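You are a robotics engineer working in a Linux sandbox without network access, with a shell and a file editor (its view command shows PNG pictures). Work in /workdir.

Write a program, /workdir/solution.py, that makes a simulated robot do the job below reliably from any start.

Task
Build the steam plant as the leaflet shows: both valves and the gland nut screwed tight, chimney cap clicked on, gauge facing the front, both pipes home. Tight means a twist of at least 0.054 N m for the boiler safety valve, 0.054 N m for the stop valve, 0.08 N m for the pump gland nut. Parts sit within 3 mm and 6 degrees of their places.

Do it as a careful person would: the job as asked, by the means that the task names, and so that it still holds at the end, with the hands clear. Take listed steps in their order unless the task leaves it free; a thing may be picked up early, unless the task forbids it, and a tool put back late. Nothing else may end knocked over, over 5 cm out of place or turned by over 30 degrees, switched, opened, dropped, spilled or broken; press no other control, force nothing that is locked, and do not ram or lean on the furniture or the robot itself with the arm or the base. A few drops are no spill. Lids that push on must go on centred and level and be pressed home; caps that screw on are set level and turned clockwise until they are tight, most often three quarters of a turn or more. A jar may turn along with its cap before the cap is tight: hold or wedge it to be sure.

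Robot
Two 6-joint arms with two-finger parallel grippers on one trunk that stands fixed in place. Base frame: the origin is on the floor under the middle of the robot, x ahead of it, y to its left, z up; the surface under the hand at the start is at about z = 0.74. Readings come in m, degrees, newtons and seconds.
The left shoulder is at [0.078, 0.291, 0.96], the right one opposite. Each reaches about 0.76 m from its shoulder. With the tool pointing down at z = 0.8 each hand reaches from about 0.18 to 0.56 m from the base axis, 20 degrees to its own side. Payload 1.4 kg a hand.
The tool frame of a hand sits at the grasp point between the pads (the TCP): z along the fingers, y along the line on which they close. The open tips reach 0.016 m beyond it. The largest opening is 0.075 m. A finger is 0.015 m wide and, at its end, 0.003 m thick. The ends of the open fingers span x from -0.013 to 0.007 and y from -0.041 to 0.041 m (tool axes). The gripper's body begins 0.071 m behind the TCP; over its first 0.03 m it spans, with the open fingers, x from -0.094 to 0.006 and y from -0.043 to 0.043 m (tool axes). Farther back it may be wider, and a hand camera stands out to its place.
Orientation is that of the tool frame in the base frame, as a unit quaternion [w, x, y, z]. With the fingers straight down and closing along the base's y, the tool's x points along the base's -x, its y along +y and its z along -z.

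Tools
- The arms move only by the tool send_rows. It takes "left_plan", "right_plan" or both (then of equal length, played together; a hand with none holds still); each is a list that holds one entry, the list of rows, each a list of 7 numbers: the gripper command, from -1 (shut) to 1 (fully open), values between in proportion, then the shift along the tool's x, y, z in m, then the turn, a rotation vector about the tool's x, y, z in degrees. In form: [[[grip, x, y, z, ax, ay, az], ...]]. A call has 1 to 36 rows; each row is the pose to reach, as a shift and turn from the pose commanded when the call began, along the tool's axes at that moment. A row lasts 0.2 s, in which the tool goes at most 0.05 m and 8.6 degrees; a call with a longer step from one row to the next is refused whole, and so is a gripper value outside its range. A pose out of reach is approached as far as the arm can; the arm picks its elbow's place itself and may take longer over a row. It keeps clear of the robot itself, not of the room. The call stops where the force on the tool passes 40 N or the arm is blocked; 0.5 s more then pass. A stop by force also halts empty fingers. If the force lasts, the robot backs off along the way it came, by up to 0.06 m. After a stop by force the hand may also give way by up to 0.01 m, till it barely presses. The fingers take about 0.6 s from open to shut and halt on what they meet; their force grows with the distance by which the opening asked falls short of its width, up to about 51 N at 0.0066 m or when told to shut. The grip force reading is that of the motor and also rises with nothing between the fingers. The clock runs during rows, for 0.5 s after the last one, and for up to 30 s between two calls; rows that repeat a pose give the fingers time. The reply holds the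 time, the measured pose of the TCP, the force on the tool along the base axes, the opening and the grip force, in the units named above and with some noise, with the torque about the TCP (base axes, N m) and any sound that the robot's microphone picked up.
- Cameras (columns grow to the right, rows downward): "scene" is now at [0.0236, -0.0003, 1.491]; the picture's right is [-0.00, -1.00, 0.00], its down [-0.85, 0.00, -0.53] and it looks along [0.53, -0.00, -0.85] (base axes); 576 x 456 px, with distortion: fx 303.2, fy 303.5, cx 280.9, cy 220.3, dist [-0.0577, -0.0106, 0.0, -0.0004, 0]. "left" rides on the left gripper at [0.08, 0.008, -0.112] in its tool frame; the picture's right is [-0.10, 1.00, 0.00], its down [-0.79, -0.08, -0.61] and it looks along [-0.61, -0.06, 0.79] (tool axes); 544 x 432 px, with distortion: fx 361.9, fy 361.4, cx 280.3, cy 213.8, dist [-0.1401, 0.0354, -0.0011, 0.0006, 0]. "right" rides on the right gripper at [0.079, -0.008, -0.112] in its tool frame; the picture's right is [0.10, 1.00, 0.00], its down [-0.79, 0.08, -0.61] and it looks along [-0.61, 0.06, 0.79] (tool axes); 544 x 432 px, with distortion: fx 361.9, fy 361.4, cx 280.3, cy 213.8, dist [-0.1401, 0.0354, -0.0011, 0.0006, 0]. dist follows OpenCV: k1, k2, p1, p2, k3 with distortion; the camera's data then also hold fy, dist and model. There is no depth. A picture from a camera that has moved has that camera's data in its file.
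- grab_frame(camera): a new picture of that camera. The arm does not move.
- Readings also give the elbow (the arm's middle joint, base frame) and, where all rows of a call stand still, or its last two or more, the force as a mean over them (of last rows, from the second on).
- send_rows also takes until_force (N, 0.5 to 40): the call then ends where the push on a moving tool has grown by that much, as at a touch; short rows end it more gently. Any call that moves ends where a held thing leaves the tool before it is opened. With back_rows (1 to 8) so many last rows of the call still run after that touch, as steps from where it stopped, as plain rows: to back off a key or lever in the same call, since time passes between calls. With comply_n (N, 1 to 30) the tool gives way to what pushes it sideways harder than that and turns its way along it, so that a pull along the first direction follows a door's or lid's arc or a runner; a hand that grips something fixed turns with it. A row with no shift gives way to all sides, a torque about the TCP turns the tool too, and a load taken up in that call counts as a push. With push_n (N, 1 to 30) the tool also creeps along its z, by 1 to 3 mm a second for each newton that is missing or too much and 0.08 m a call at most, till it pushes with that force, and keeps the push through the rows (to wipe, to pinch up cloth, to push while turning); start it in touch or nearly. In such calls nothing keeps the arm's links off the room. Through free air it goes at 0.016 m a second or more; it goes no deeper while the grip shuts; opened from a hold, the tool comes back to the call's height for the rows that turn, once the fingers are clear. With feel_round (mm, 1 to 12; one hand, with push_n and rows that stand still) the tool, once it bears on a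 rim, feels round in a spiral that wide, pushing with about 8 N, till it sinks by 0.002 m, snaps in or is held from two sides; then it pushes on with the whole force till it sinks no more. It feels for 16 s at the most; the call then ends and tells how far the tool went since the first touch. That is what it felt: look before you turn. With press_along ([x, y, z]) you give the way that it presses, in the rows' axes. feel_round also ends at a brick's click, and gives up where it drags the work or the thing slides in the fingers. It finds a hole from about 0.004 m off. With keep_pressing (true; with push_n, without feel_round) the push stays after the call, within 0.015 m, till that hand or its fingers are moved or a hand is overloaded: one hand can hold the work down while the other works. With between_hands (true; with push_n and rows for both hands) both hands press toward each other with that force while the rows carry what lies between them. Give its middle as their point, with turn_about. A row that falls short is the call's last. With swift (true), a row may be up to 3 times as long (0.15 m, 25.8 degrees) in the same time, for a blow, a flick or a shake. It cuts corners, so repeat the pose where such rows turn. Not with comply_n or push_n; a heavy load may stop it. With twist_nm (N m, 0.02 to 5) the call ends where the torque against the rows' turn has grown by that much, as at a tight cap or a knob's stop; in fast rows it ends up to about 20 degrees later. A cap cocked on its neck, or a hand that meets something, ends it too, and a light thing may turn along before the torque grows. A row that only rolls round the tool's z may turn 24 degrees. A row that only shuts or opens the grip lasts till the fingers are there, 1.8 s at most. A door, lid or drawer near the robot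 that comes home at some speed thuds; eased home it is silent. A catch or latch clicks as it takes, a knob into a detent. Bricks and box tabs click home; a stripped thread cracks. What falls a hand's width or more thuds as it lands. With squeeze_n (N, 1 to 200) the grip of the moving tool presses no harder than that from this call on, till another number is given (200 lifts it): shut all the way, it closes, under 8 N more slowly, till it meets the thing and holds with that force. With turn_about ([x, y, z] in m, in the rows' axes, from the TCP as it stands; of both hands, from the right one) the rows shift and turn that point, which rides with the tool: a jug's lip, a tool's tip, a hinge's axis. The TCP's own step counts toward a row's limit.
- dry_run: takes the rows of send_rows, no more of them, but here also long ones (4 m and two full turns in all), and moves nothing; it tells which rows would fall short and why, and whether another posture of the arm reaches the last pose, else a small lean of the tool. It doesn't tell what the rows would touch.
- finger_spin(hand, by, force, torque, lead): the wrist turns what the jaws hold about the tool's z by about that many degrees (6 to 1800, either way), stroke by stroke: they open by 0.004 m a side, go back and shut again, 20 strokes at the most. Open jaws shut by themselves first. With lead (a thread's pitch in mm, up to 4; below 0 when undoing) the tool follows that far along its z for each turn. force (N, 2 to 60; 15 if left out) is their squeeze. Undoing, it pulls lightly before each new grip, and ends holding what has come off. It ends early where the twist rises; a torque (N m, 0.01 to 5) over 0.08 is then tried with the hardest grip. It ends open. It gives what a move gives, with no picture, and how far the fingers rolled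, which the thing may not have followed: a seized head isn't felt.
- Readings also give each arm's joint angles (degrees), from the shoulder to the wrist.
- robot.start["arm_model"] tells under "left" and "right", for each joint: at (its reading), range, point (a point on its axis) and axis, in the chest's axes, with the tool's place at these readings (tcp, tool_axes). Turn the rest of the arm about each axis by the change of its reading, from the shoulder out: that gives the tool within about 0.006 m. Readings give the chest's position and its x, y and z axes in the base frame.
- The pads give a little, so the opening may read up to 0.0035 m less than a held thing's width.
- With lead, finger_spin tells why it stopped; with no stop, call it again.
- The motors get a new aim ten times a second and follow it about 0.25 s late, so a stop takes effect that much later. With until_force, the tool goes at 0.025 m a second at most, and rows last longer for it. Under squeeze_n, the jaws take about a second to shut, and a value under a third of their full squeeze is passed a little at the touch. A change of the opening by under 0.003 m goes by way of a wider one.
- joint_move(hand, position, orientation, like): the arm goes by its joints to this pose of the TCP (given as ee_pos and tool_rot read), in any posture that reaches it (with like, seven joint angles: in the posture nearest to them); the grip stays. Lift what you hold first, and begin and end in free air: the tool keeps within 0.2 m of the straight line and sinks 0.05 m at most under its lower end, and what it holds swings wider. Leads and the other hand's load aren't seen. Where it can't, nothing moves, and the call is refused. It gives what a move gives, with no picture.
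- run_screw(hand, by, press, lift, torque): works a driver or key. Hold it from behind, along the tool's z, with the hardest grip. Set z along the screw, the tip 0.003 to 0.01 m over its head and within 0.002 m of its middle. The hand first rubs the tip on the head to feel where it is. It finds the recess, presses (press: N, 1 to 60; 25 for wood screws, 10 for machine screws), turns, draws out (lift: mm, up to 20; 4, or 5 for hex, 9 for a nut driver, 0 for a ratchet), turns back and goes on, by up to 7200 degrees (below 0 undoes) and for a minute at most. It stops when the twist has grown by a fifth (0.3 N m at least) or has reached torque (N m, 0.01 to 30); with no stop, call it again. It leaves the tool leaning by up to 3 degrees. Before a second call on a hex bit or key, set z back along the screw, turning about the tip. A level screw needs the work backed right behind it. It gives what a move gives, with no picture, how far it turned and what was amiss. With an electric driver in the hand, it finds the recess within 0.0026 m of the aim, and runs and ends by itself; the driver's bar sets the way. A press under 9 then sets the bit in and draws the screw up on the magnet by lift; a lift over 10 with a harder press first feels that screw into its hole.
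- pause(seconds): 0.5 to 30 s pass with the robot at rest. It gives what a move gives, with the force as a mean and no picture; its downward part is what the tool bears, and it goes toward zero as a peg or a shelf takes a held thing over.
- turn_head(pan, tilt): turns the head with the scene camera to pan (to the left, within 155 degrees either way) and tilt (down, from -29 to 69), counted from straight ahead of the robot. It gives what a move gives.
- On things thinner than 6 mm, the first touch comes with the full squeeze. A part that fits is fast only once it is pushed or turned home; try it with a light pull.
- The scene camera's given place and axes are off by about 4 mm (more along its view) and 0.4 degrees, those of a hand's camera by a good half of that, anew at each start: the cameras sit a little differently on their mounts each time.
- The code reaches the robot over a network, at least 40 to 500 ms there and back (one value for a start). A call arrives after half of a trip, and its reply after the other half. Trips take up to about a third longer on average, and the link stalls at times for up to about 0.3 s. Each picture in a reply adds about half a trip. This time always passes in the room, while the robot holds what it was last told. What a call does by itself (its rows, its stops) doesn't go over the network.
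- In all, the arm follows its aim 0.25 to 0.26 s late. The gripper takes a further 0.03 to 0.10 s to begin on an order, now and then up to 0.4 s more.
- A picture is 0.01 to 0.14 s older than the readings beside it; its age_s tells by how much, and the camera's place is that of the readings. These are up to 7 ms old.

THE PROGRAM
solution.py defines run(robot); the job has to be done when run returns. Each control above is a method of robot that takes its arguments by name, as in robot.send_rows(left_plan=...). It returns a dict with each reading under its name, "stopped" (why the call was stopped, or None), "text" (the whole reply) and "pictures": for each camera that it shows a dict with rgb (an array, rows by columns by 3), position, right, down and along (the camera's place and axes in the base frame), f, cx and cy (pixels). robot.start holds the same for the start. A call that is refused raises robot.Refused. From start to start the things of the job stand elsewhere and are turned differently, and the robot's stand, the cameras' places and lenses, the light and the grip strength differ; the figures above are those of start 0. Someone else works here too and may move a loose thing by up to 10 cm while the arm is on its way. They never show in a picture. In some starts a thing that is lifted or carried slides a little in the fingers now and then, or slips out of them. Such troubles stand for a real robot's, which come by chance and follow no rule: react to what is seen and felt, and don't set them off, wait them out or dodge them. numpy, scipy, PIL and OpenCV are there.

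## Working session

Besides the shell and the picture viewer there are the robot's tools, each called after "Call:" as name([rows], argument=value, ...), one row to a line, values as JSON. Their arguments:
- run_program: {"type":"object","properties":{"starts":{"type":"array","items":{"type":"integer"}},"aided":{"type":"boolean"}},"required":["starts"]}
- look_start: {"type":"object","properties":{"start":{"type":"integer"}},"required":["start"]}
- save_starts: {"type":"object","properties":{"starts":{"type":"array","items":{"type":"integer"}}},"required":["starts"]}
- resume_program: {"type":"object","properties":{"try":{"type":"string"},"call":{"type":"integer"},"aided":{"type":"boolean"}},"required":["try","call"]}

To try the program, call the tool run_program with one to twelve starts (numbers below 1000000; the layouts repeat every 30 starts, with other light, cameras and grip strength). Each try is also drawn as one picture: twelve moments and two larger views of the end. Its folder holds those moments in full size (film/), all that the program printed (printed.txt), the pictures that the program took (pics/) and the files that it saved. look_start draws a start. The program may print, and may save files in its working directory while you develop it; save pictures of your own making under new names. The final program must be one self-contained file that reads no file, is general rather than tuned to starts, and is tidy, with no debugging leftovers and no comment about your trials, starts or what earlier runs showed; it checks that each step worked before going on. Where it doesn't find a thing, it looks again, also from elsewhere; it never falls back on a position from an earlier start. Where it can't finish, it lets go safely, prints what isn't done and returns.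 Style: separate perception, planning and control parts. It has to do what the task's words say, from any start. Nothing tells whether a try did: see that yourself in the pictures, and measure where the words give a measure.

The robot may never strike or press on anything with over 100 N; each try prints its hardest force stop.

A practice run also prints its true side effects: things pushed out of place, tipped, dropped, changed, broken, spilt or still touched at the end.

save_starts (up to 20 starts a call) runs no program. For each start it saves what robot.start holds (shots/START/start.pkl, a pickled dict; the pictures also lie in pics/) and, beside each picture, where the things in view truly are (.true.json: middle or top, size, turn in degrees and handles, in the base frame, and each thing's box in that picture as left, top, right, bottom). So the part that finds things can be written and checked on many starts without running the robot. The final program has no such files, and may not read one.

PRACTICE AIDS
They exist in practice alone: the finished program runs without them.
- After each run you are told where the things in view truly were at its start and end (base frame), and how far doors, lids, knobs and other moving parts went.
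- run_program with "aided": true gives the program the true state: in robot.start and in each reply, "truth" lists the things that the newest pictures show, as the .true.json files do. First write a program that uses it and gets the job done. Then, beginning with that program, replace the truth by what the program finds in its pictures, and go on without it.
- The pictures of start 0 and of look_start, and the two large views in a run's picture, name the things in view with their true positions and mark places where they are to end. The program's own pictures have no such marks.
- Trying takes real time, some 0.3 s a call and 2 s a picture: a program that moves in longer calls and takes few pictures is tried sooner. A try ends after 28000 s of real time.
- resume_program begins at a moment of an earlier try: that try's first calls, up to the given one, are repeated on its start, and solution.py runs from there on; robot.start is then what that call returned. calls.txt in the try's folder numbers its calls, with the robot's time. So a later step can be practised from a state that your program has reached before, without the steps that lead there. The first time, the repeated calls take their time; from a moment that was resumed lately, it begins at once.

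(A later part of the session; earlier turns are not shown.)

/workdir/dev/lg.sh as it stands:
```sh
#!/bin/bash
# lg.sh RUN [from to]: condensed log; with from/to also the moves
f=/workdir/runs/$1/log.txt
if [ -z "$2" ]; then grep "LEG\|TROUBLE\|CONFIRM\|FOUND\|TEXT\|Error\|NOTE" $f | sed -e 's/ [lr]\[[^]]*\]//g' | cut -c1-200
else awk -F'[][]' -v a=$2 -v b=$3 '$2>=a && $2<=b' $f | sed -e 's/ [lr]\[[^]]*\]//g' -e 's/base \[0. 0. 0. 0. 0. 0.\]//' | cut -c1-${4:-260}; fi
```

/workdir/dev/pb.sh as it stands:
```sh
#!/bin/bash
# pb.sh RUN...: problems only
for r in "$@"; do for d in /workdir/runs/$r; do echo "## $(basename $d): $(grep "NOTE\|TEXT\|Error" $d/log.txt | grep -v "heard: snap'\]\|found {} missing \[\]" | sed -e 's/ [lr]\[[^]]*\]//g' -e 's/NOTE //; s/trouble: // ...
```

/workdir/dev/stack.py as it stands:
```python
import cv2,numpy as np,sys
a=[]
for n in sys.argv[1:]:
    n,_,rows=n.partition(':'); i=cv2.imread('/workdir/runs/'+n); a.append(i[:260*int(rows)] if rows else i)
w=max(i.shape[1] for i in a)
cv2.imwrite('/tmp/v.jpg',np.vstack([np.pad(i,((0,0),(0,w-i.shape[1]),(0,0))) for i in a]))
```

Call:
run_program(starts=[4,5,8,11,14,16,17,18,19,22,24,29], aided=true)

```text
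start 4: the program ran to its end; ended at 1503 s after 860 calls; force stops 0; side effects: none; picture: runs/027_start4/film.png
truly, at the start (base frame, m): gas burner middle [0.363, -0.043, 0.749], turned -178.0 degrees; firebox middle [0.453, 0.456, 0.771], turned -76.0 degrees; upright boiler middle [0.602, 0.442, 0.798], turned -3.0 degrees; tall chimney middle [0.64, 0.27, 0.786], turned -95.0 degrees; small boiler gauge middle [0.453, 0.137, 0.776], turned -21.0 degrees; feed pump middle [0.597, -0.268, 0.785], turned -83.0 degrees; pump ram middle [0.515, -0.205, 0.758], turned 173.0 degrees; copper feed tank middle [0.694, -0.25, 0.779], turned 89.0 degrees; water strainer middle [0.387, -0.343, 0.762], turned -11.0 degrees; feed tank lid middle [0.364, -0.185, 0.758], turned 71.0 degrees; wide copper pipe middle [0.435, 0.055, 0.782], turned -90.0 degrees; narrow copper pipe middle [0.435, -0.04, 0.776], turned -90.0 degrees; boiler safety valve middle [0.51, 0.237, 0.757], turned 12.0 degrees; stop valve middle [0.57, 0.27, 0.763], turned -90.0 degrees; copper chimney cap middle [0.435, 0.2, 0.757], turned -90.0 degrees; pump gland nut middle [0.43, -0.125, 0.757], turned -90.0 degrees
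truly, at the end (base frame, m): firebox middle [0.57, 0.165, 0.783], turned -90.0 degrees; upright boiler middle [0.57, 0.156, 0.852], turned -90.0 degrees; tall chimney middle [0.57, 0.165, 0.927], turned -110.0 degrees; small boiler gauge middle [0.533, 0.165, 0.897], turned -89.0 degrees; feed pump middle [0.569, 0.059, 0.793], turned -89.0 degrees; pump ram middle [0.569, 0.059, 0.83], turned 159.0 degrees; copper feed tank middle [0.57, -0.02, 0.788], turned -90.0 degrees; feed tank lid middle [0.57, -0.028, 0.821], turned 86.0 degrees; wide copper pipe middle [0.57, 0.103, 0.84], turned -91.0 degrees; narrow copper pipe middle [0.57, 0.022, 0.834], turned -89.0 degrees; boiler safety valve middle [0.57, 0.184, 0.909], turned 96.0 degrees; stop valve middle [0.57, 0.145, 0.908], turned -105.0 degrees; copper chimney cap middle [0.57, 0.165, 0.964], turned -95.0 degrees; pump gland nut middle [0.569, 0.059, 0.831], turned -54.0 degrees
failed [] calls 860 pics 170 sim 1502s real 1753s waiting 1533s cpu 101s

start 5: the program ran to its end; ended at 1191 s after 802 calls; force stops 0; side effects: none; picture: runs/027_start5/film.png
truly, at the start (base frame, m): gas burner middle [0.373, -0.068, 0.754], turned 130.0 degrees; firebox middle [0.454, 0.358, 0.772], turned 7.0 degrees; upright boiler middle [0.679, 0.297, 0.799], turned 66.0 degrees; tall chimney middle [0.64, 0.17, 0.786], turned -95.0 degrees; small boiler gauge middle [0.435, 0.035, 0.779], turned -90.0 degrees; feed pump middle [0.527, -0.411, 0.782], turned 124.0 degrees; copper feed tank middle [0.517, -0.251, 0.78], turned 64.0 degrees; water strainer middle [0.418, -0.3, 0.771], turned 59.0 degrees; feed tank lid middle [0.38, -0.397, 0.76], turned 55.0 degrees; wide copper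 pipe middle [0.435, -0.045, 0.782], turned -90.0 degrees; narrow copper pipe middle [0.435, -0.14, 0.776], turned -90.0 degrees; boiler safety valve middle [0.505, 0.17, 0.767], turned -90.0 degrees; stop valve middle [0.589, 0.152, 0.763], turned -25.0 degrees; copper chimney cap middle [0.421, 0.088, 0.757], turned 19.0 degrees; pump gland nut middle [0.43, -0.225, 0.757], turned -90.0 degrees; steam plant board middle [0.535, -0.03, 0.757], turned -90.0 degrees
truly, at the end (base frame, m): firebox middle [0.57, 0.065, 0.783], turned -91.0 degrees; upright boiler middle [0.569, 0.056, 0.852], turned -90.0 degrees; tall chimney middle [0.569, 0.065, 0.927], turned -107.0 degrees; small boiler gauge middle [0.532, 0.065, 0.897], turned -91.0 degrees; feed pump middle [0.569, -0.041, 0.793], turned 89.0 degrees; pump ram middle [0.569, -0.041, 0.83], turned -134.0 degrees; copper feed tank middle [0.569, -0.121, 0.788], turned -90.0 degrees; feed tank lid middle [0.57, -0.128, 0.821], turned 134.0 degrees; wide copper pipe middle [0.57, 0.003, 0.84], turned -90.0 degrees; narrow copper pipe middle [0.569, -0.078, 0.834], turned -90.0 degrees; boiler safety valve middle [0.57, 0.085, 0.909], turned -98.0 degrees; stop valve middle [0.569, 0.046, 0.908], turned -31.0 degrees; copper chimney cap middle [0.569, 0.065, 0.964], turned 27.0 degrees; pump gland nut middle [0.569, -0.041, 0.831], turned -56.0 degrees
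failed [] calls 802 pics 160 sim 1191s real 1431s waiting 1230s cpu 86s

start 8: the program ran to its end; ended at 1347 s after 822 calls; force stops 0; side effects: none; picture: runs/027_start8/film.png
truly, at the start (base frame, m): gas burner middle [0.33, 0.363, 0.756], turned 18.0 degrees; firebox middle [0.628, 0.442, 0.775], turned 124.0 degrees; upright boiler middle [0.616, 0.598, 0.79], turned 4.0 degrees; tall chimney middle [0.59, 0.37, 0.786], turned -95.0 degrees; small boiler gauge middle [0.442, 0.127, 0.761], turned 97.0 degrees; feed pump middle [0.662, -0.099, 0.781], turned -83.0 degrees; pump ram middle [0.602, 0.115, 0.758], turned 20.0 degrees; copper feed tank middle [0.487, -0.246, 0.771], turned -93.0 degrees; water strainer middle [0.451, -0.134, 0.771], turned 66.0 degrees; feed tank lid middle [0.35, -0.223, 0.753], turned -122.0 degrees; wide copper pipe middle [0.385, 0.155, 0.782], turned -90.0 degrees; narrow copper pipe middle [0.385, 0.06, 0.776], turned -90.0 degrees; boiler safety valve middle [0.455, 0.37, 0.767], turned -90.0 degrees; stop valve middle [0.504, 0.37, 0.763], turned 111.0 degrees; copper chimney cap middle [0.385, 0.3, 0.757], turned -90.0 degrees; pump gland nut middle [0.368, -0.037, 0.757], turned -92.0 degrees
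truly, at the end (base frame, m): firebox middle [0.52, 0.265, 0.783], turned 90.0 degrees; upright boiler middle [0.519, 0.256, 0.852], turned -91.0 degrees; tall chimney middle [0.519, 0.265, 0.927], turned -116.0 degrees; small boiler gauge middle [0.482, 0.266, 0.897], turned -91.0 degrees; feed pump middle [0.767, -0.103, 0.757], turned -94.0 degrees; pump ram middle [0.602, 0.114, 0.758], turned 20.0 degrees; copper feed tank middle [0.519, 0.079, 0.788], turned -89.0 degrees; feed tank lid middle [0.52, 0.072, 0.821], turned -103.0 degrees; wide copper pipe middle [0.481, 0.16, 0.761], turned 93.0 degrees; narrow copper pipe middle [0.518, 0.127, 0.83], turned -89.0 degrees; boiler safety valve middle [0.52, 0.285, 0.909], turned -142.0 degrees; stop valve middle [0.519, 0.246, 0.908], turned 113.0 degrees; copper chimney cap middle [0.519, 0.265, 0.964], turned -99.0 degrees; pump gland nut middle [0.368, -0.037, 0.757], turned -92.0 degrees
failed ['pump', 'gland nut', 'ram', 'wide pipe'] calls 820 pics 223 sim 1347s real 1495s waiting 1234s cpu 147s

start 11: the program ran to its end; ended at 1316 s after 891 calls; force stops 0; side effects: none; picture: runs/027_start11/film.png
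truly, at the start (base frame, m): gas burner middle [0.416, 0.106, 0.749], turned -89.0 degrees; firebox middle [0.516, 0.331, 0.775], turned -161.0 degrees; upright boiler middle [0.635, 0.349, 0.799], turned 161.0 degrees; tall chimney middle [0.69, 0.22, 0.786], turned -95.0 degrees; small boiler gauge middle [0.485, 0.085, 0.779], turned -90.0 degrees; feed pump middle [0.411, -0.228, 0.781], turned -90.0 degrees; pump ram middle [0.602, -0.287, 0.758], turned 75.0 degrees; copper feed tank middle [0.616, -0.186, 0.78], turned -99.0 degrees; water strainer middle [0.514, -0.278, 0.771], turned 160.0 degrees; feed tank lid middle [0.466, -0.37, 0.753], turned 6.0 degrees; wide copper pipe middle [0.485, 0.005, 0.782], turned -90.0 degrees; narrow copper pipe middle [0.485, -0.09, 0.776], turned -90.0 degrees; boiler safety valve middle [0.555, 0.22, 0.767], turned -90.0 degrees; stop valve middle [0.637, 0.236, 0.763], turned -52.0 degrees; copper chimney cap middle [0.485, 0.15, 0.757], turned -90.0 degrees; pump gland nut middle [0.48, -0.175, 0.757], turned -90.0 degrees
truly, at the end (base frame, m): firebox middle [0.62, 0.115, 0.783], turned 90.0 degrees; upright boiler middle [0.62, 0.106, 0.852], turned -90.0 degrees; tall chimney middle [0.62, 0.115, 0.927], turned -107.0 degrees; small boiler gauge middle [0.583, 0.115, 0.897], turned -91.0 degrees; feed pump middle [0.62, 0.008, 0.793], turned -90.0 degrees; pump ram middle [0.62, 0.008, 0.83], turned 131.0 degrees; copper feed tank middle [0.62, -0.071, 0.788], turned -90.0 degrees; feed tank lid middle [0.619, -0.079, 0.821], turned 45.0 degrees; wide copper pipe middle [0.62, 0.053, 0.84], turned -90.0 degrees; narrow copper pipe middle [0.62, -0.029, 0.834], turned -90.0 degrees; boiler safety valve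 middle [0.62, 0.134, 0.909], turned -82.0 degrees; stop valve middle [0.62, 0.095, 0.908], turned -39.0 degrees; copper chimney cap middle [0.62, 0.115, 0.964], turned -88.0 degrees; pump gland nut middle [0.62, 0.008, 0.831], turned -58.0 degrees
failed [] calls 891 pics 160 sim 1316s real 1621s waiting 1423s cpu 93s

start 14: the program ran to its end; ended at 1263 s after 750 calls; force stops 0; side effects: none; picture: runs/027_start14/film.png
truly, at the start (base frame, m): gas burner middle [0.374, 0.28, 0.758], turned 69.0 degrees; firebox middle [0.382, 0.377, 0.775], turned -38.0 degrees; upright boiler middle [0.554, 0.406, 0.795], turned 73.0 degrees; tall chimney middle [0.59, 0.22, 0.786], turned -95.0 degrees; small boiler gauge middle [0.385, 0.085, 0.779], turned -90.0 degrees; feed pump middle [0.42, -0.372, 0.776], turned 32.0 degrees; pump ram middle [0.413, -0.252, 0.758], turned -28.0 degrees; copper feed tank middle [0.569, -0.376, 0.775], turned -176.0 degrees; feed tank lid middle [0.325, -0.259, 0.76], turned -178.0 degrees; wide copper pipe middle [0.385, 0.005, 0.782], turned -90.0 degrees; narrow copper pipe middle [0.385, -0.09, 0.776], turned -90.0 degrees; boiler safety valve middle [0.455, 0.22, 0.767], turned -90.0 degrees; stop valve middle [0.52, 0.22, 0.763], turned -90.0 degrees; copper chimney cap middle [0.4, 0.143, 0.757], turned 95.0 degrees; pump gland nut middle [0.38, -0.175, 0.757], turned -90.0 degrees; steam plant board middle [0.485, 0.02, 0.757], turned -90.0 degrees
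truly, at the end (base frame, m): firebox middle [0.52, 0.115, 0.783], turned -90.0 degrees; upright boiler middle [0.52, 0.106, 0.852], turned -90.0 degrees; tall chimney middle [0.52, 0.115, 0.927], turned -97.0 degrees; small boiler gauge middle [0.483, 0.115, 0.897], turned -89.0 degrees; feed pump middle [0.52, 0.009, 0.793], turned 90.0 degrees; pump ram middle [0.52, 0.009, 0.83], turned 109.0 degrees; copper feed tank middle [0.52, -0.071, 0.788], turned -90.0 degrees; feed tank lid middle [0.52, -0.078, 0.821], turned 91.0 degrees; wide copper pipe middle [0.52, 0.053, 0.84], turned -90.0 degrees; narrow copper pipe middle [0.521, -0.028, 0.834], turned -90.0 degrees; boiler safety valve middle [0.52, 0.134, 0.909], turned -104.0 degrees; stop valve middle [0.52, 0.095, 0.908], turned -99.0 degrees; copper chimney cap middle [0.52, 0.115, 0.964], turned 107.0 degrees; pump gland nut middle [0.52, 0.009, 0.831], turned -69.0 degrees
failed [] calls 750 pics 159 sim 1263s real 1412s waiting 1217s cpu 83s

start 16: the program ran to its end; ended at 1378 s after 772 calls; force stops 0; side effects: none; picture: runs/027_start16/film.png
truly, at the start (base frame, m): gas burner middle [0.267, -0.087, 0.749], turned 163.0 degrees; firebox middle [0.342, 0.346, 0.773], turned -27.0 degrees; upright boiler middle [0.538, 0.401, 0.775], turned -178.0 degrees; tall chimney middle [0.54, 0.17, 0.786], turned -95.0 degrees; small boiler gauge middle [0.335, 0.035, 0.779], turned -90.0 degrees; feed pump middle [0.603, -0.007, 0.782], turned 97.0 degrees; pump ram middle [0.411, -0.21, 0.758], turned -83.0 degrees; copper feed tank middle [0.57, -0.383, 0.78], turned 180.0 degrees; water strainer middle [0.568, -0.108, 0.771], turned 104.0 degrees; feed tank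 lid middle [0.372, -0.481, 0.753], turned 97.0 degrees; wide copper pipe middle [0.335, -0.045, 0.782], turned -90.0 degrees; narrow copper pipe middle [0.335, -0.14, 0.776], turned -90.0 degrees; boiler safety valve middle [0.405, 0.17, 0.767], turned -90.0 degrees; stop valve middle [0.468, 0.185, 0.763], turned 95.0 degrees; copper chimney cap middle [0.335, 0.1, 0.757], turned -90.0 degrees; pump gland nut middle [0.33, -0.225, 0.757], turned -90.0 degrees
truly, at the end (base frame, m): firebox middle [0.47, 0.065, 0.783], turned -90.0 degrees; upright boiler middle [0.47, 0.056, 0.852], turned -90.0 degrees; tall chimney middle [0.47, 0.066, 0.927], turned -102.0 degrees; small boiler gauge middle [0.433, 0.065, 0.897], turned -91.0 degrees; feed pump middle [0.469, -0.041, 0.793], turned 90.0 degrees; pump ram middle [0.47, -0.041, 0.83], turned -154.0 degrees; copper feed tank middle [0.469, -0.121, 0.788], turned -90.0 degrees; feed tank lid middle [0.469, -0.128, 0.821], turned -176.0 degrees; wide copper pipe middle [0.469, 0.003, 0.84], turned -90.0 degrees; narrow copper pipe middle [0.469, -0.078, 0.834], turned -90.0 degrees; boiler safety valve middle [0.47, 0.085, 0.909], turned -89.0 degrees; stop valve middle [0.47, 0.046, 0.908], turned 83.0 degrees; copper chimney cap middle [0.47, 0.066, 0.964], turned -91.0 degrees; pump gland nut middle [0.469, -0.041, 0.831], turned -60.0 degrees
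failed [] calls 772 pics 167 sim 1378s real 1549s waiting 1326s cpu 100s

start 17: the program ran to its end; ended at 1508 s after 801 calls; force stops 0; side effects: none; picture: runs/027_start17/film.png
truly, at the start (base frame, m): gas burner middle [0.652, 0.336, 0.753], turned -65.0 degrees; firebox middle [0.449, 0.512, 0.775], turned -33.0 degrees; upright boiler middle [0.621, 0.543, 0.797], turned -109.0 degrees; tall chimney middle [0.59, 0.37, 0.786], turned -95.0 degrees; small boiler gauge middle [0.385, 0.235, 0.779], turned -90.0 degrees; feed pump middle [0.634, -0.145, 0.785], turned -127.0 degrees; pump ram middle [0.6, 0.042, 0.758], turned -5.0 degrees; copper feed tank middle [0.375, -0.117, 0.78], turned -84.0 degrees; water strainer middle [0.612, -0.065, 0.771], turned -71.0 degrees; feed tank lid middle [0.419, -0.223, 0.753], turned 68.0 degrees; wide copper pipe middle [0.385, 0.155, 0.782], turned -90.0 degrees; narrow copper pipe middle [0.385, 0.06, 0.776], turned -90.0 degrees; boiler safety valve middle [0.429, 0.393, 0.757], turned -134.0 degrees; stop valve middle [0.52, 0.37, 0.763], turned -90.0 degrees; copper chimney cap middle [0.385, 0.3, 0.757], turned -90.0 degrees; pump gland nut middle [0.392, -0.045, 0.757], turned 44.0 degrees
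truly, at the end (base frame, m): firebox middle [0.519, 0.265, 0.783], turned -90.0 degrees; upright boiler middle [0.519, 0.257, 0.852], turned -90.0 degrees; tall chimney middle [0.519, 0.265, 0.927], turned -102.0 degrees; small boiler gauge middle [0.483, 0.266, 0.897], turned -90.0 degrees; feed pump middle [0.519, 0.159, 0.793], turned -90.0 degrees; pump ram middle [0.52, 0.159, 0.83], turned 48.0 degrees; copper feed tank middle [0.519, 0.08, 0.788], turned -90.0 degrees; feed tank lid middle [0.519, 0.073, 0.821], turned 121.0 degrees; wide copper pipe middle [0.519, 0.204, 0.84], turned -90.0 degrees; narrow copper pipe middle [0.519, 0.122, 0.834], turned -90.0 degrees; boiler safety valve middle [0.52, 0.285, 0.909], turned 47.0 degrees; stop valve middle [0.519, 0.246, 0.908], turned -104.0 degrees; copper chimney cap middle [0.519, 0.265, 0.964], turned -98.0 degrees; pump gland nut middle [0.519, 0.159, 0.831], turned 90.0 degrees
failed [] calls 801 pics 187 sim 1508s real 1712s waiting 1497s cpu 110s

start 18: the program ran to its end; ended at 1248 s after 783 calls; force stops 0; side effects: none; picture: runs/027_start18/film.png
truly, at the start (base frame, m): gas burner middle [0.35, 0.264, 0.749], turned 149.0 degrees; firebox middle [0.669, 0.271, 0.775], turned -14.0 degrees; upright boiler middle [0.422, 0.382, 0.79], turned -119.0 degrees; tall chimney middle [0.64, 0.17, 0.786], turned -95.0 degrees; small boiler gauge middle [0.435, 0.035, 0.779], turned -90.0 degrees; feed pump middle [0.495, -0.424, 0.776], turned 167.0 degrees; pump ram middle [0.373, -0.087, 0.783], turned -7.0 degrees; copper feed tank middle [0.674, -0.466, 0.771], turned 14.0 degrees; water strainer middle [0.507, -0.326, 0.771], turned -14.0 degrees; feed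 tank lid middle [0.508, -0.238, 0.762], turned -156.0 degrees; wide copper pipe middle [0.435, -0.045, 0.782], turned -90.0 degrees; narrow copper pipe middle [0.435, -0.14, 0.776], turned -90.0 degrees; boiler safety valve middle [0.505, 0.17, 0.767], turned -90.0 degrees; stop valve middle [0.576, 0.184, 0.763], turned -123.0 degrees; copper chimney cap middle [0.418, 0.105, 0.757], turned -99.0 degrees; pump gland nut middle [0.432, -0.209, 0.757], turned 22.0 degrees
truly, at the end (base frame, m): firebox middle [0.57, 0.065, 0.783], turned -90.0 degrees; upright boiler middle [0.569, 0.056, 0.852], turned -90.0 degrees; tall chimney middle [0.57, 0.065, 0.927], turned -108.0 degrees; small boiler gauge middle [0.533, 0.065, 0.897], turned -90.0 degrees; feed pump middle [0.569, -0.041, 0.793], turned 89.0 degrees; pump ram middle [0.569, -0.041, 0.83], turned -7.0 degrees; copper feed tank middle [0.569, -0.121, 0.788], turned -90.0 degrees; feed tank lid middle [0.569, -0.128, 0.821], turned -151.0 degrees; wide copper pipe middle [0.57, 0.003, 0.84], turned -90.0 degrees; narrow copper pipe middle [0.569, -0.079, 0.834], turned -90.0 degrees; boiler safety valve middle [0.57, 0.084, 0.909], turned -71.0 degrees; stop valve middle [0.57, 0.045, 0.908], turned -134.0 degrees; copper chimney cap middle [0.57, 0.065, 0.964], turned -106.0 degrees; pump gland nut middle [0.569, -0.041, 0.831], turned 49.0 degrees
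failed [] calls 783 pics 161 sim 1248s real 1430s waiting 1227s cpu 89s

start 19: the program ran to its end; ended at 1614 s after 887 calls; force stops 0; side effects: none; picture: runs/027_start19/film.png
truly, at the start (base frame, m): gas burner middle [0.7, 0.276, 0.754], turned -20.0 degrees; firebox middle [0.486, 0.361, 0.771], turned 42.0 degrees; upright boiler middle [0.422, 0.205, 0.799], turned -136.0 degrees; tall chimney middle [0.64, 0.17, 0.786], turned -95.0 degrees; small boiler gauge middle [0.435, 0.035, 0.779], turned -90.0 degrees; feed pump middle [0.362, -0.073, 0.781], turned 65.0 degrees; pump ram middle [0.669, -0.259, 0.754], turned 104.0 degrees; copper feed tank middle [0.575, -0.291, 0.78], turned 69.0 degrees; water strainer middle [0.511, -0.415, 0.762], turned 173.0 degrees; feed tank lid middle [0.37, -0.242, 0.759], turned -69.0 degrees; wide copper pipe middle [0.435, -0.045, 0.782], turned -90.0 degrees; narrow copper pipe middle [0.435, -0.14, 0.776], turned -90.0 degrees; boiler safety valve middle [0.505, 0.17, 0.767], turned -90.0 degrees; stop valve middle [0.57, 0.17, 0.763], turned -90.0 degrees; copper chimney cap middle [0.435, 0.1, 0.757], turned -90.0 degrees; pump gland nut middle [0.452, -0.225, 0.757], turned -100.0 degrees
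truly, at the end (base frame, m): firebox middle [0.57, 0.064, 0.783], turned -90.0 degrees; upright boiler middle [0.57, 0.056, 0.852], turned -90.0 degrees; tall chimney middle [0.57, 0.064, 0.927], turned -115.0 degrees; small boiler gauge middle [0.533, 0.065, 0.897], turned -89.0 degrees; feed pump middle [0.569, -0.042, 0.793], turned 89.0 degrees; pump ram middle [0.569, -0.042, 0.83], turned 122.0 degrees; copper feed tank middle [0.569, -0.121, 0.788], turned -90.0 degrees; feed tank lid middle [0.569, -0.128, 0.821], turned -68.0 degrees; wide copper pipe middle [0.57, 0.003, 0.84], turned -90.0 degrees; narrow copper pipe middle [0.569, -0.078, 0.834], turned -90.0 degrees; boiler safety valve middle [0.57, 0.084, 0.909], turned -83.0 degrees; stop valve middle [0.57, 0.045, 0.908], turned -97.0 degrees; copper chimney cap middle [0.57, 0.064, 0.964], turned -94.0 degrees; pump gland nut middle [0.569, -0.042, 0.831], turned -85.0 degrees
failed [] calls 887 pics 175 sim 1614s real 1785s waiting 1564s cpu 106s

start 22: the program ran to its end; ended at 2175 s after 1102 calls; force stops 1, the hardest at 40 N; side effects: none; picture: runs/027_start22/film.png
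truly, at the start (base frame, m): gas burner middle [0.684, 0.146, 0.758], turned 120.0 degrees; firebox middle [0.6, 0.468, 0.771], turned 8.0 degrees; upright boiler middle [0.439, 0.378, 0.799], turned 123.0 degrees; tall chimney middle [0.64, 0.27, 0.786], turned -95.0 degrees; small boiler gauge middle [0.448, 0.119, 0.776], turned -17.0 degrees; feed pump middle [0.53, -0.241, 0.785], turned 99.0 degrees; pump ram middle [0.47, -0.022, 0.758], turned 28.0 degrees; copper feed tank middle [0.53, -0.137, 0.78], turned 21.0 degrees; water strainer middle [0.36, -0.32, 0.762], turned -37.0 degrees; feed tank lid middle [0.362, -0.218, 0.754], turned 152.0 degrees; wide copper pipe middle [0.435, 0.055, 0.782], turned -90.0 degrees; narrow copper pipe middle [0.435, -0.04, 0.776], turned -90.0 degrees; boiler safety valve middle [0.505, 0.27, 0.767], turned -90.0 degrees; stop valve middle [0.57, 0.27, 0.763], turned -90.0 degrees; copper chimney cap middle [0.435, 0.2, 0.757], turned -90.0 degrees; pump gland nut middle [0.456, -0.137, 0.757], turned 121.0 degrees
truly, at the end (base frame, m): firebox middle [0.57, 0.165, 0.783], turned -90.0 degrees; upright boiler middle [0.57, 0.156, 0.852], turned -90.0 degrees; tall chimney middle [0.57, 0.164, 0.927], turned -114.0 degrees; small boiler gauge middle [0.533, 0.165, 0.897], turned -89.0 degrees; feed pump middle [0.569, 0.059, 0.793], turned 90.0 degrees; pump ram middle [0.57, 0.059, 0.83], turned 108.0 degrees; copper feed tank middle [0.569, -0.021, 0.788], turned -90.0 degrees; feed tank lid middle [0.569, -0.028, 0.821], turned 170.0 degrees; wide copper pipe middle [0.57, 0.103, 0.84], turned -91.0 degrees; narrow copper pipe middle [0.569, 0.022, 0.834], turned -90.0 degrees; boiler safety valve middle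 [0.57, 0.184, 0.909], turned -108.0 degrees; stop valve middle [0.57, 0.145, 0.908], turned -90.0 degrees; copper chimney cap middle [0.57, 0.164, 0.964], turned -97.0 degrees; pump gland nut middle [0.569, 0.059, 0.831], turned -173.0 degrees
failed [] calls 1102 pics 204 sim 2175s real 2227s waiting 2004s cpu 119s

start 24: the program ran to its end; ended at 2717 s after 1222 calls; force stops 0; side effects: none; picture: runs/027_start24/film.png
truly, at the start (base frame, m): gas burner middle [0.277, 0.284, 0.755], turned 106.0 degrees; firebox middle [0.329, 0.446, 0.772], turned 45.0 degrees; upright boiler middle [0.518, 0.416, 0.799], turned 175.0 degrees; tall chimney middle [0.54, 0.27, 0.786], turned -95.0 degrees; small boiler gauge middle [0.335, 0.135, 0.779], turned -90.0 degrees; feed pump middle [0.42, -0.367, 0.776], turned 96.0 degrees; pump ram middle [0.603, 0.032, 0.749], turned 6.0 degrees; copper feed tank middle [0.543, -0.322, 0.771], turned -39.0 degrees; water strainer middle [0.549, -0.002, 0.771], turned -53.0 degrees; feed tank lid middle [0.299, -0.379, 0.753], turned 143.0 degrees; wide copper pipe middle [0.335, 0.055, 0.782], turned -90.0 degrees; narrow copper pipe middle [0.335, -0.04, 0.776], turned -90.0 degrees; boiler safety valve middle [0.416, 0.304, 0.757], turned 179.0 degrees; stop valve middle [0.47, 0.27, 0.763], turned -90.0 degrees; copper chimney cap middle [0.335, 0.2, 0.757], turned -90.0 degrees; pump gland nut middle [0.314, -0.139, 0.757], turned 40.0 degrees
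truly, at the end (base frame, m): gas burner middle [0.47, 0.165, 0.766], turned 48.0 degrees; firebox middle [0.467, 0.214, 0.784], turned -62.0 degrees; upright boiler middle [0.464, 0.29, 0.784], turned 178.0 degrees; tall chimney middle [0.472, 0.367, 0.773], turned 160.0 degrees; small boiler gauge middle [0.455, 0.414, 0.761], turned -100.0 degrees; feed pump middle [0.47, 0.059, 0.793], turned 90.0 degrees; pump ram middle [0.47, 0.059, 0.83], turned -6.0 degrees; copper feed tank middle [0.47, -0.02, 0.788], turned -90.0 degrees; water strainer middle [0.572, -0.023, 0.758], turned -134.0 degrees; feed tank lid middle [0.299, -0.379, 0.753], turned 143.0 degrees; wide copper pipe middle [0.432, 0.119, 0.761], turned 179.0 degrees; narrow copper pipe middle [0.47, 0.022, 0.834], turned -90.0 degrees; stop valve middle [0.463, 0.346, 0.795], turned 178.0 degrees; copper chimney cap middle [0.476, 0.404, 0.769], turned 153.0 degrees; pump gland nut middle [0.47, 0.059, 0.831], turned 65.0 degrees
failed ['strainer', 'lid', 'wide pipe'] calls 1222 pics 373 sim 2716s real 2459s waiting 1962s cpu 375s

start 29: the program ran to its end; ended at 1563 s after 848 calls; force stops 0; side effects: none; picture: runs/027_start29/film.png
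truly, at the start (base frame, m): gas burner middle [0.512, 0.514, 0.749], turned 123.0 degrees; firebox middle [0.386, 0.454, 0.775], turned -131.0 degrees; upright boiler middle [0.653, 0.457, 0.796], turned -3.0 degrees; tall chimney middle [0.577, 0.331, 0.786], turned 162.0 degrees; small boiler gauge middle [0.334, 0.175, 0.756], turned -77.0 degrees; feed pump middle [0.65, 0.02, 0.783], turned 92.0 degrees; pump ram middle [0.6, -0.154, 0.758], turned 148.0 degrees; copper feed tank middle [0.605, -0.269, 0.776], turned 156.0 degrees; water strainer middle [0.314, -0.056, 0.762], turned 175.0 degrees; feed tank lid middle [0.316, 0.085, 0.758], turned -5.0 degrees; wide copper pipe middle [0.385, 0.105, 0.782], turned -90.0 degrees; narrow copper pipe middle [0.385, 0.01, 0.776], turned -90.0 degrees; boiler safety valve middle [0.455, 0.32, 0.767], turned -90.0 degrees; stop valve middle [0.52, 0.32, 0.763], turned -90.0 degrees; copper chimney cap middle [0.385, 0.25, 0.757], turned -90.0 degrees; pump gland nut middle [0.368, -0.065, 0.757], turned -138.0 degrees
truly, at the end (base frame, m): firebox middle [0.519, 0.216, 0.783], turned -90.0 degrees; upright boiler middle [0.52, 0.207, 0.852], turned -90.0 degrees; tall chimney middle [0.519, 0.216, 0.927], turned 158.0 degrees; small boiler gauge middle [0.483, 0.216, 0.897], turned -91.0 degrees; feed pump middle [0.519, 0.109, 0.793], turned 89.0 degrees; pump ram middle [0.519, 0.11, 0.83], turned 131.0 degrees; copper feed tank middle [0.519, 0.03, 0.788], turned -90.0 degrees; feed tank lid middle [0.519, 0.023, 0.821], turned 23.0 degrees; wide copper pipe middle [0.52, 0.154, 0.84], turned -91.0 degrees; narrow copper pipe middle [0.519, 0.073, 0.834], turned -91.0 degrees; boiler safety valve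 middle [0.52, 0.235, 0.909], turned -145.0 degrees; stop valve middle [0.52, 0.196, 0.908], turned -99.0 degrees; copper chimney cap middle [0.519, 0.216, 0.964], turned -87.0 degrees; pump gland nut middle [0.519, 0.109, 0.831], turned -83.0 degrees
failed [] calls 848 pics 185 sim 1563s real 1814s waiting 1574s cpu 130s
```

```bash
cd /workdir; W=800 bash dev/pb.sh '027_start*'
```

```text
## 027_start11: ; [891] failed []
## 027_start14: ; [750] failed []
## 027_start16: ; [538] gland nut is not where it was; [772] failed []
## 027_start17: ; [38] there is no way to take burner to its seat; [86] burner lies otherwise than planned; [153] boiler is not where it was; [459] TEXT ['right hand out of reach, approached as far as arm can: row 19 (row 19: arm would meet other arm; ; [461] TEXT ['left hand out of reach, approached as far as arm can: row 2 (row 2: arm would meet other arm; sho; [801] failed []
## 027_start18: ; [731] TEXT ['left hand out of reach, approached as far as arm can: row 4 (row 4: arm would meet other arm; sho; [783] failed []
## 027_start19: ; [62] burner lies otherwise than planned; [778] ram is not where it was; [887] failed []
## 027_start22: ; [54] TEXT ['stopped in row 7 (left hand): held thing left tool; commanded pose is now measured one']; [62] burner has left jaws; [96] burner lies otherwise than planned x6; [526] TEXT ['left hand out of reach, approached as far as arm can: row 2 (row 2: arm is stretched; short by 0.; [527] TEXT ['stopped (left hand): force on tool passed its limit at 40 N (readings are from after stop); comma; [527] left arm fell short: out of reach; [527] jaws missed gauge; [574] gauge is not on its seat; [658] cap has shifted in jaws; [723] right arm does not reach; [1070] TEXT ['left hand out of reach, approached as far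 as arm can: row 7 (row 7: arm would meet other arm; sh; [1102] failed []
## 027_start24: ; [133] TEXT ['stopped in row 10 (left hand): held thing left tool; commanded pose is now measured one']; [141] boiler has left jaws; [195] boiler is not where it was; [267] boiler lies otherwise than planned; [638] strainer is not where it was x2; [734] strainer lies otherwise than planned x4; [744] strainer is not where it was; [792] strainer lies otherwise than planned x3; [799] strainer is not where it was; [847] strainer lies otherwise than planned x3; [856] gland nut is not where it was; [976] TEXT ['left forearm leant on something, up to 11 N']; [978] TEXT ['left forearm leant on something, up to 13 N']; [979] TEXT ['left forearm leant on something, up to 13 N', 'heard: thud, thud']; [1019] ram is not on its seat; [1085] wide pipe is not on its seat; [1135] there is no way to take w
## 027_start29: ; [400] TEXT ["left hand out of reach, approached as far as arm can: row 2 (row 2: arm would meet robot's body; ; [401] left arm fell short: out of reach; [515] pump lies otherwise than planned; [848] failed []
## 027_start4: ; [482] tank lies otherwise than planned; [486] tank is not where it was; [742] lid lies otherwise than planned; [860] failed []
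## 027_start5: ; [802] failed []
## 027_start8: ; [41] TEXT ["left hand out of reach, approached as far as arm can: row 3 (row 3: arm would meet robot's body; s; [44] TEXT ["left hand out of reach, approached as far as arm can: row 1 (row 1: arm would meet robot's body; s; [49] TEXT ["left hand out of reach, approached as far as arm can: row 3 (row 3: arm would meet robot's body; s; [49] left arm fell short: out of reach x2; [297] gauge lies otherwise than planned; [439] TEXT ['stopped in row 10 (right hand): held thing left tool; commanded pose is now measured one']; [447] pump has left jaws; [493] there is no way to take pump to its seat x3; [616] wide pipe is not on its seat; [628] there is no way to take wide pipe to its seat x3; [688] narrow pipe is not on its seat x4; [820] failed ['pump', 'gland nut', 'ram', 'wide pipe']
```

```bash
cd /workdir; cat > dev/lq.sh <<'E'
#!/bin/bash
# lq.sh RUN from to [width]: terse log
bash /workdir/dev/lg.sh $1 $2 $3 400 | sed -e 's/ \([lr]\) gap \([0-9.]*\) F/ \1\2 F/; s/base \[[^]]*\]//; s/ z \[[^]]*\]//; s/\.\([] ]\)/\1/g; s/ the / /g; s/  */ /g' | grep -v "END calls\|NOTE trouble" | cut -c1-${4:-170}
E
bash dev/lq.sh 027_start8 428 495; bash dev/lq.sh 027_start8 38 52 330 | grep "TEXT\|LEG"
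```

```text
[428] 2 r65.1 F[-8 -4 0] tcp-part[-13.2 -1.9 15.3] 
[429] 2 r65.1 F[-7 -3 0] tcp-part[-5.5 -0.5 5.1] 
[430] 2 r65.1 F[-6 -2 1] tcp-part[-1 0.8 -0.4] 
[431] 2 r65.1 F[-3 -2 0] tcp-part[1.6 -0.7 0] 
[432] 2 r65.1 F[1 1 -1] tcp-part[-0.3 0.5 -2.4] 
[433] 2 r65.1 F[-4 -2 -1] tcp-part[-0.7 -0.5 -1.9] 
[434] 2 r65.1 F[-0 -0 -1] tcp-part[0.3 0.1 1.7] 
[435] 1 r53.2 F[3 1 -0] tcp-part[0 0.8 2] 
[436] 2 r53.2 F[4 2 -3] off[191.7 -50.7 -1.3] rot[-3.1 12.7 -22.6] 
[437] 2 r53.2 F[-1 -0 -4] off[195.4 -52.1 2.4] rot[-2.8 12.1 -22.8] 
[438] 13 l74.5 F[3 1 1] 
[439] TEXT ['stopped in row 10 (right hand): held thing left tool; commanded pose is now measured one'] 
[440] TROUBLE in send right arm fell short: stopped in row 10 (right hand): held thing left tool; commanded pose is now measured one 
[441] 25 l74.5 F[-1 -2 -1] 
[442] 11 r0.0 F[2 1 -1] off[12.2 6.5 29.5] rot[1.2 -2.5 -0.1] 
[443] 15 l74.5 F[1 -0 1] 
[443] TROUBLE pump has left jaws TRUE [0.767, -0.103, 0.757] yaw -94.0 tilt 105 
[444] 2 r0.0 F[0 -1 -1] off[12.4 5.8 28.7] rot[1.2 -2.5 -0.2] 
[445] 1 r65.6 F[-0 -0 -0] tcp-part[-0.1 0.1 1.9] 
[446] 3 r65.6 F[2 1 -0] tcp-part[-20.7 -11.6 20.1] 
[447] 3 r65.6 F[3 1 -1] tcp-part[-62.1 -35.1 56.4] 
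[448] 6 l74.5 F[-3 1 -1] 
[450] 17 l74.5 F[-6 4 -1]
[452] 28 l74.5 F[2 1 1]
[453] 16 r75.1 F[-4 -4 0] tcp-part[-0.9 -17.8 -7.1] 
[455] 14 r75.1 F[1 -0 0] tcp-part[-55.6 -18.9 -0.9]
[457] 15 r75.1 F[1 1 -1] tcp-part[-237.2 -451.1 195.2]
[460] 6 l0.0 F[2 1 1] 
[462] 9 l0.0 F[-2 1 -1]
[464] 5 l0.0 F[2 -0 1]
[466] 5 l0.0 F[-2 1 1]
[468] 12 l0.0 F[1 -1 0]
[470] 7 l0.0 F[-2 -1 -2]
[472] 11 l0.0 F[-2 -2 -1]
[474] 16 l0.0 F[1 -0 0]
[475] 6 r0.0 F[0 -1 0] tcp-part[-206.8 -311.8 154] 
[477] 9 r0.0 F[2 1 0] tcp-part[-217.1 -71.6 143]
[479] 5 r0.0 F[1 1 1] tcp-part[-157.2 -151.5 174.3]
[481] 5 r0.0 F[-4 -1 -1] tcp-part[-16.8 -92.3 154]
[483] 12 r0.0 F[1 1 0] tcp-part[-56.3 -120.7 143.3]
[485] 7 r0.0 F[-3 1 -2] tcp-part[3.3 -332.1 173.8]
[487] 11 r0.0 F[0 -0 1] tcp-part[-86.5 -451.2 144.7] UNREGISTERED
[489] 16 r0.0 F[0 -1 0] tcp-part[-236.3 -451.1 194.6]
[493] FOUND pump [761.5 -105.93 756.6] q 0.97 TRUE [0.767, -0.103, 0.757] yaw -94.0 tilt 105 
[494] 22 l75.1 F[1 -1 0] 
[38] === LEG burner left final pick 29@1 put 0@-85 width 34 
[41] TEXT ["left hand out of reach, approached as far as arm can: row 3 (row 3: arm would meet robot's body; short by 0.006 m and 0.0 degrees)"] 
[44] TEXT ["left hand out of reach, approached as far as arm can: row 1 (row 1: arm would meet robot's body; short by 0.007 m and 0.0 degrees)"] 
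[49] TEXT ["left hand out of reach, approached as far as arm can: row 3 (row 3: arm would meet robot's body; short by 0.015 m and 0.0 degrees)"] 
[49] === LEG burner left final pick 31@1 put 0@-85 width 34 
```

```bash
cd /workdir; bash dev/lq.sh 027_start24 30 70 | grep -v "^\[[0-9]*\] [0-9]"; bash dev/lq.sh 027_start24 630 745 | grep -v "^\[[0-9]*\] [0-9]" | cut -c1-150;  bash dev/lq.sh 027_start24 965 985
```

```text
[38] NOTE found {} missing [] 
[38] === LEG ram left [0.34 0.39 0.75] pick 30@-11 put 5@-90 width 10 
[40] sight ram q 0.90 moved [-1 0.1 -1.2]
[42] sight ram q 0.90 moved [0.2 0.4 -0.2]
[54] measure ram q 0.73 in hand [-0.2 -0.7 0] [0.6 -0.5 0.6] base l8.6 F[0 -0 -0] off[0.5 -0.9 14.5] rot[0.8 -0.7 -0.8] TRUE [0.344, 0.339, 0.771] yaw -11.0 tilt 86
[59] === LEG burner left final pick 12@54 put 20@90 width 34 
[62] sight burner q 1.13 moved [0.4 0.1 -1.7]
[64] sight burner q 1.06 moved [-0.5 0.4 1.5]
[635] CONFIRM pump True q 0.69 base q [0.93, 0.82] [0.4 -0.2 -0.2 -0.2 -0.2 -0.5] TRUE [0.47, 0.059, 0.793] yaw 90.0 tilt 0
[635] === LEG strainer left final pick 30@-3 put 30@-15 width 18 
[638] sight strainer q 0.28 moved [-13.4 -9.2 0.4]
[638] TROUBLE strainer is not where it was TRUE [0.572, -0.023, 0.758] yaw -134.0 tilt 90 
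[684] FOUND strainer [564.8 -18.11 757.69] q 0.71 TRUE [0.572, -0.023, 0.758] yaw -134.0 tilt 90 
[684] === LEG strainer left [0.3 0.41 0.75] pick 40@-42 put 50@-90 width 18 
[686] sight strainer q 0.59 moved [2 -1.9 1.3]
[686] TROUBLE strainer is not where it was TRUE [0.572, -0.023, 0.758] yaw -134.0 tilt 90 
[732] FOUND strainer [564.69 -18.09 757.56] q 0.67 TRUE [0.572, -0.023, 0.758] yaw -134.0 tilt 90 
[732] === LEG strainer right [0.43 -0.2 0.76] pick 15@49 put 0@90 width 18 
[734] sight strainer q 0.91 moved [-1.4 -2 7.8]
[734] TROUBLE strainer lies otherwise than planned TRUE [0.572, -0.023, 0.758] yaw -134.0 tilt 90 
[734] === LEG strainer right [0.3 -0.27 0.75] pick 20@1 put 50@135 width 18 
[736] sight strainer q 0.88 moved [-3.1 2.2 2.1]
[736] TROUBLE strainer lies otherwise than planned TRUE [0.572, -0.023, 0.758] yaw -134.0 tilt 90 
[736] === LEG strainer right [0.3 -0.27 0.75] pick 19@-0 put 40@-135 width 18 
[738] sight strainer q 0.83 moved [-2.2 1.6 1.4]
[740] sight strainer q 0.77 moved [-5.4 4.3 0.4]
[740] TROUBLE strainer lies otherwise than planned TRUE [0.572, -0.023, 0.758] yaw -134.0 tilt 90 
[740] === LEG strainer right [0.3 -0.27 0.75] pick 15@15 put 40@-135 width 18 
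[742] sight strainer q 0.90 moved [3.6 -4.2 1.8]
[742] TROUBLE strainer lies otherwise than planned TRUE [0.572, -0.023, 0.758] yaw -134.0 tilt 90 
[742] === LEG strainer right final pick 48@-19 put 10@90 width 18 
[744] sight strainer q 0.49 moved [-8.5 -4.9 0.3]
[744] TROUBLE strainer is not where it was TRUE [0.572, -0.023, 0.758] yaw -134.0 tilt 90 
[966] measure gland nut q 0.82 in hand [1.7 -0.3 -0.6] [-0.3 1.5 0.4] [0.75, 0.62] r23.0 F[1 1 0] off[0.2 0 0.1] rot[-0.4 0.5 -10.3] TRUE [0.47, 0.059, 0.831] yaw 64.0 ti
[967] 2 r23.0 F[1 1 1] off[0.1 -0.1 0.1] rot[-0.5 0.4 -10.1] 
[968] 1 r35.3 F[1 1 1] tcp-part[1.5 1.6 0.3] 
[969] 3 r35.3 F[2 2 -0] tcp-part[-5.5 -5.7 29] 
[970] 4 r35.3 F[0 -0 0] tcp-part[-20.4 -21.2 86.5] 
[972] CONFIRM gland nut True q 0.78 base q [0.79, 0.6] [-0.2 0.2 -0 -0.7 -0.1 0] TRUE [0.47, 0.059, 0.831] yaw 64.0 tilt 0
[972] === LEG ram left final pick 25@90 put 60@-16 width 22 
[973] 17 r35.3 F[3 -2 2] 
[974] 11 l34.6 F[-2 2 0] tcp-part[-0.3 -39.6 80] 
[975] sight ram q 0.88 moved [4.9 -0.9 -1.1]
[976] TEXT ['the left forearm leant on something, up to 11 N'] 
[976] 4 l34.6 F[-1 -2 4] tcp-part[23.5 -30.5 40.5] 
[977] sight ram q 0.85 moved [-0 -0.2 0.4]
[978] TEXT ['the left forearm leant on something, up to 13 N'] 
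[978] 5 l34.6 F[-2 -0 6] tcp-part[32.7 -29 35.5] 
[979] TEXT ['the left forearm leant on something, up to 13 N', 'heard: thud, thud'] 
[979] 2 l34.6 F[0 -1 1] tcp-part[-0.9 -0.4 15] 
[980] 2 l34.6 F[-2 -0 1] tcp-part[-2 -6.8 15.9] 
[981] 2 l34.6 F[-1 1 -0] tcp-part[2.1 -9 18.8] 
[982] 3 l34.6 F[1 -0 1] tcp-part[-3 -1.9 5.1] 
[983] 2 l34.6 F[-1 -0 1] tcp-part[-2.3 0.5 -1.4] 
[984] 2 l34.6 F[-1 -0 1] tcp-part[0.1 -0.4 -0] 
[985] 1 l22.0 F[0 0 0] tcp-part[0.4 -0.8 0.1] 
```

```bash
cd /workdir; bash dev/lq.sh 027_start24 43 53; bash dev/lq.sh 027_start8 420 427 ; ls runs/027_start24/m | grep -v "ck" | tr '\n' ' '; ls runs/027_start8/m | grep -v "ck" | tr '\n' ' '; sed -n 110,185p src/32_space.py
```

```text
[43] 2 l16.9 F[-2 1 1] tcp-part[-10.1 1.2 18.2] 
[44] 2 l16.9 F[-2 1 3] tcp-part[-2.4 -2.8 12.8] 
[45] 2 l16.9 F[0 -0 1] tcp-part[0.8 -0.5 2.4] 
[46] 2 l16.9 F[0 -0 1] tcp-part[-0.6 -0.2 -1.1] 
[47] 1 l8.6 F[0 -0 0] tcp-part[0.7 -0.3 -0.7] 
[48] 3 l8.6 F[1 -1 -2] off[243.7 -393.1 1.1] rot[-41.5 4.9 153.7] 
[49] 2 r0.0 F[-1 -0 0] 
[51] 45 l8.6 F[1 1 0] off[0.5 -1.3 14.6] rot[0.4 -0.3 -0.4] 
[52] 24 r74.5 F[2 -0 1] 
[420] 3 r61.0 F[3 2 0] tcp-part[-9.6 -10.3 26.1] 
[421] 3 r61.0 F[2 2 -1] tcp-part[-30.3 -31.8 78.2] 
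[423] CONFIRM tank True q 0.66 base q [0.81, 0.87] [0.4 -0.4 -0.2 -0.2 -0.1 -0.1] TRUE [0.52, 0.079, 0.788] yaw -90.0 tilt 0
[423] === LEG pump right [0.45 -0.05 0.75] pick 40@9 put 50@30 width 53 
[424] 7 r65.1 F[2 1 0] tcp-part[-57.9 -10.7 67] 
[425] sight pump q 1.14 moved [1.6 0.5 -0.1]
[426] 3 r65.1 F[-8 -2 0] tcp-part[-19.9 -3 22.9] 
[427] sight pump q 1.10 moved [-0 0.1 0.1]
1019_ram.jpg 1051_ram.jpg 1085_wide_pipe.jpg 118_firebox.jpg 1220_narrow_pipe.jpg 137_boiler.jpg 195_boiler.jpg 264_boiler.jpg 267_boiler.jpg 289_boiler.jpg 318_boiler.jpg 406_safety_valve.jpg 479_stop_valve.jpg 512_gauge.jpg 543_chimney.jpg 573_cap.jpg 59_ram.jpg 603_tank.jpg 635_pump.jpg 638_strainer.jpg 686_strainer.jpg 734_strainer.jpg 736_strainer.jpg 740_strainer.jpg 742_strainer.jpg 744_strainer.jpg 792_strainer.jpg 794_strainer.jpg 796_strainer.jpg 799_strainer.jpg 847_strainer.jpg 849_strainer.jpg 851_strainer.jpg 856_gland_nut.jpg 89_burner.jpg 972_gland_nut.jpg hand1009.pkl hand1035.pkl hand1214.pkl hand259.pkl hand473.pkl hand494.pkl 110_firebox.jpg 141_boiler.jpg 216_safety_valve.jpg 292_stop_valve.jpg 297_gauge.jpg 329_gauge.jpg 363_chimney.jpg 391_cap.jpg 423_tank.jpg 443_pump.jpg 45_burner.jpg 552_strainer.jpg 581_lid.jpg 616_wide_pipe.jpg 688_narrow_pipe.jpg 720_narrow_pipe.jpg 753_narrow_pipe.jpg 788_narrow_pipe.jpg 80_burner.jpg 818_narrow_pipe.jpg hand286.pkl hand566.pkl hand575.pkl hand778.pkl         return np.minimum(*self.measure(poses, cloud))

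    def forearm_gap(self, model, angles):
        """The least distance between an arm's forearm or wrist and the tall things."""
        centres, radii = arm_balls(model, angles)
        apart = self.tall.query(centres[..., FOREARM_BALLS, :], distance_upper_bound=0.12)[0]
        return (apart - radii[FOREARM_BALLS]).min(-1)


def fine_path(corners, step=1.5 * DEG):
    return np.vstack([corners[0]] + [np.linspace(a, b, int(abs(b - a).max() / step) + 2)[1:]
                                     for a, b in zip(corners, corners[1:])])


def plan_path(space, model, start, goal, cloud, other_model, other_angles, berth, detours):
    """Joint angles that lead from start to goal clear of things and of the other arm, or None.

    The margins grow with the distance from either end, up to the share berth of the usual ones."""
    ends = np.array([start, goal])
    end_tools = model.tool(ends)
    end_room, end_height = (value - MM for value in space.measure(end_tools, cloud))
    end_height = np.minimum(end_height, 0.7 * berth * end_height)
    least_gap = min(ARM_GAP, arm_gap(model, ends, other_model, other_angles).min() - 5 * MM)
    least_stand_gap = min(STAND_GAP, stand_gap(model, end_tools).min() - 3 * MM)
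    least_forearm_gap = min(10 * MM, space.forearm_gap(model, ends).min() - 3 * MM)

    def clear(corners):
        path = fine_path(corners)
        tools = model.tool(path)
        apart = tools[:, None, :3, 3] - end_tools[:, :3, 3]
        away = np.linalg.norm(apart, axis=2) + 0.1 * abs(path[:, None] - ends).max(2) - 0.02
        aside = np.linalg.norm(apart[..., :2], axis=2) - 0.04
        room, height = space.measure(tools, cloud)
        return ((room >= berth * (end_room + 0.2 * away.clip(0)).min(1).clip(max=TRANSIT_MARGIN - MM)).all()
                and (height > (end_height + 0.6 * berth * aside.clip(0)).min(1).clip(max=berth * CRUISE)).all()
                and stand_gap(model, tools).min() > least_stand_gap
                and space.forearm_gap(model, path).min() > least_forearm_gap
                and arm_gap(model, path, other_model, other_angles).min() > least_gap)

    def raised(angles, tool):
        """The arm lifted straight up, or by its shoulder, and drawn in by its elbow."""
        options = [model.solve(shift(z=up) @ tool) for up in (0.03, 0.07, 0.12)]
        options += [angles + np.array([0, -up - pull, pull, -0.3 * pull, 0, 0]) * DEG
                    for up, pull in ((5, 0), (10, 0), (18, 0), (28, 0), (8, 15), (15, 25), (25, 30))]
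        return [via for via in options if model.leeway(via) > DEG and clear([angles, via])] + [angles]

    def allowed(via):
        x, _, z = model.tool(via)[:3, 3]
        return model.leeway(via) > DEG and x > 0.2 and z < 1.15

    trees = [[[end, via] for via in raised(end, tool)] for end, tool in zip(ends, end_tools)]
    return connect(trees, clear, allowed, detours)


def connect(trees, clear, allowed, detours):
    """Joins two trees of branches by a clear line, growing them at random till there is one."""
    def length(pair):
        return abs(np.diff(pair[0] + pair[1][::-1], axis=0)[:, :4]).max(1).sum()

    for out, back in sorted(itertools.product(*trees), key=length):
        if clear([out[-1], back[-1]]):
            return fine_path(out + back[::-1])
    rng = np.random.default_rng(0)
    for side in (0, 1) * detours:
        branch = trees[side][rng.integers(len(trees[side]))]
        via = branch[-1] + rng.normal([0, -8, 3, 0, 0, 0], 15) * DEG
        if allowed(via) and clear([branch[-1], via]):
            trees[side].append(branch + [via])
            nearest = min(trees[1 - side], key=lambda other: abs(other[-1] - via)[:4].sum())
            if clear([via, nearest[-1]]):
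                return fine_path((branch + [via] + nearest[::-1])[::-1 if side else 1])
    return None
```

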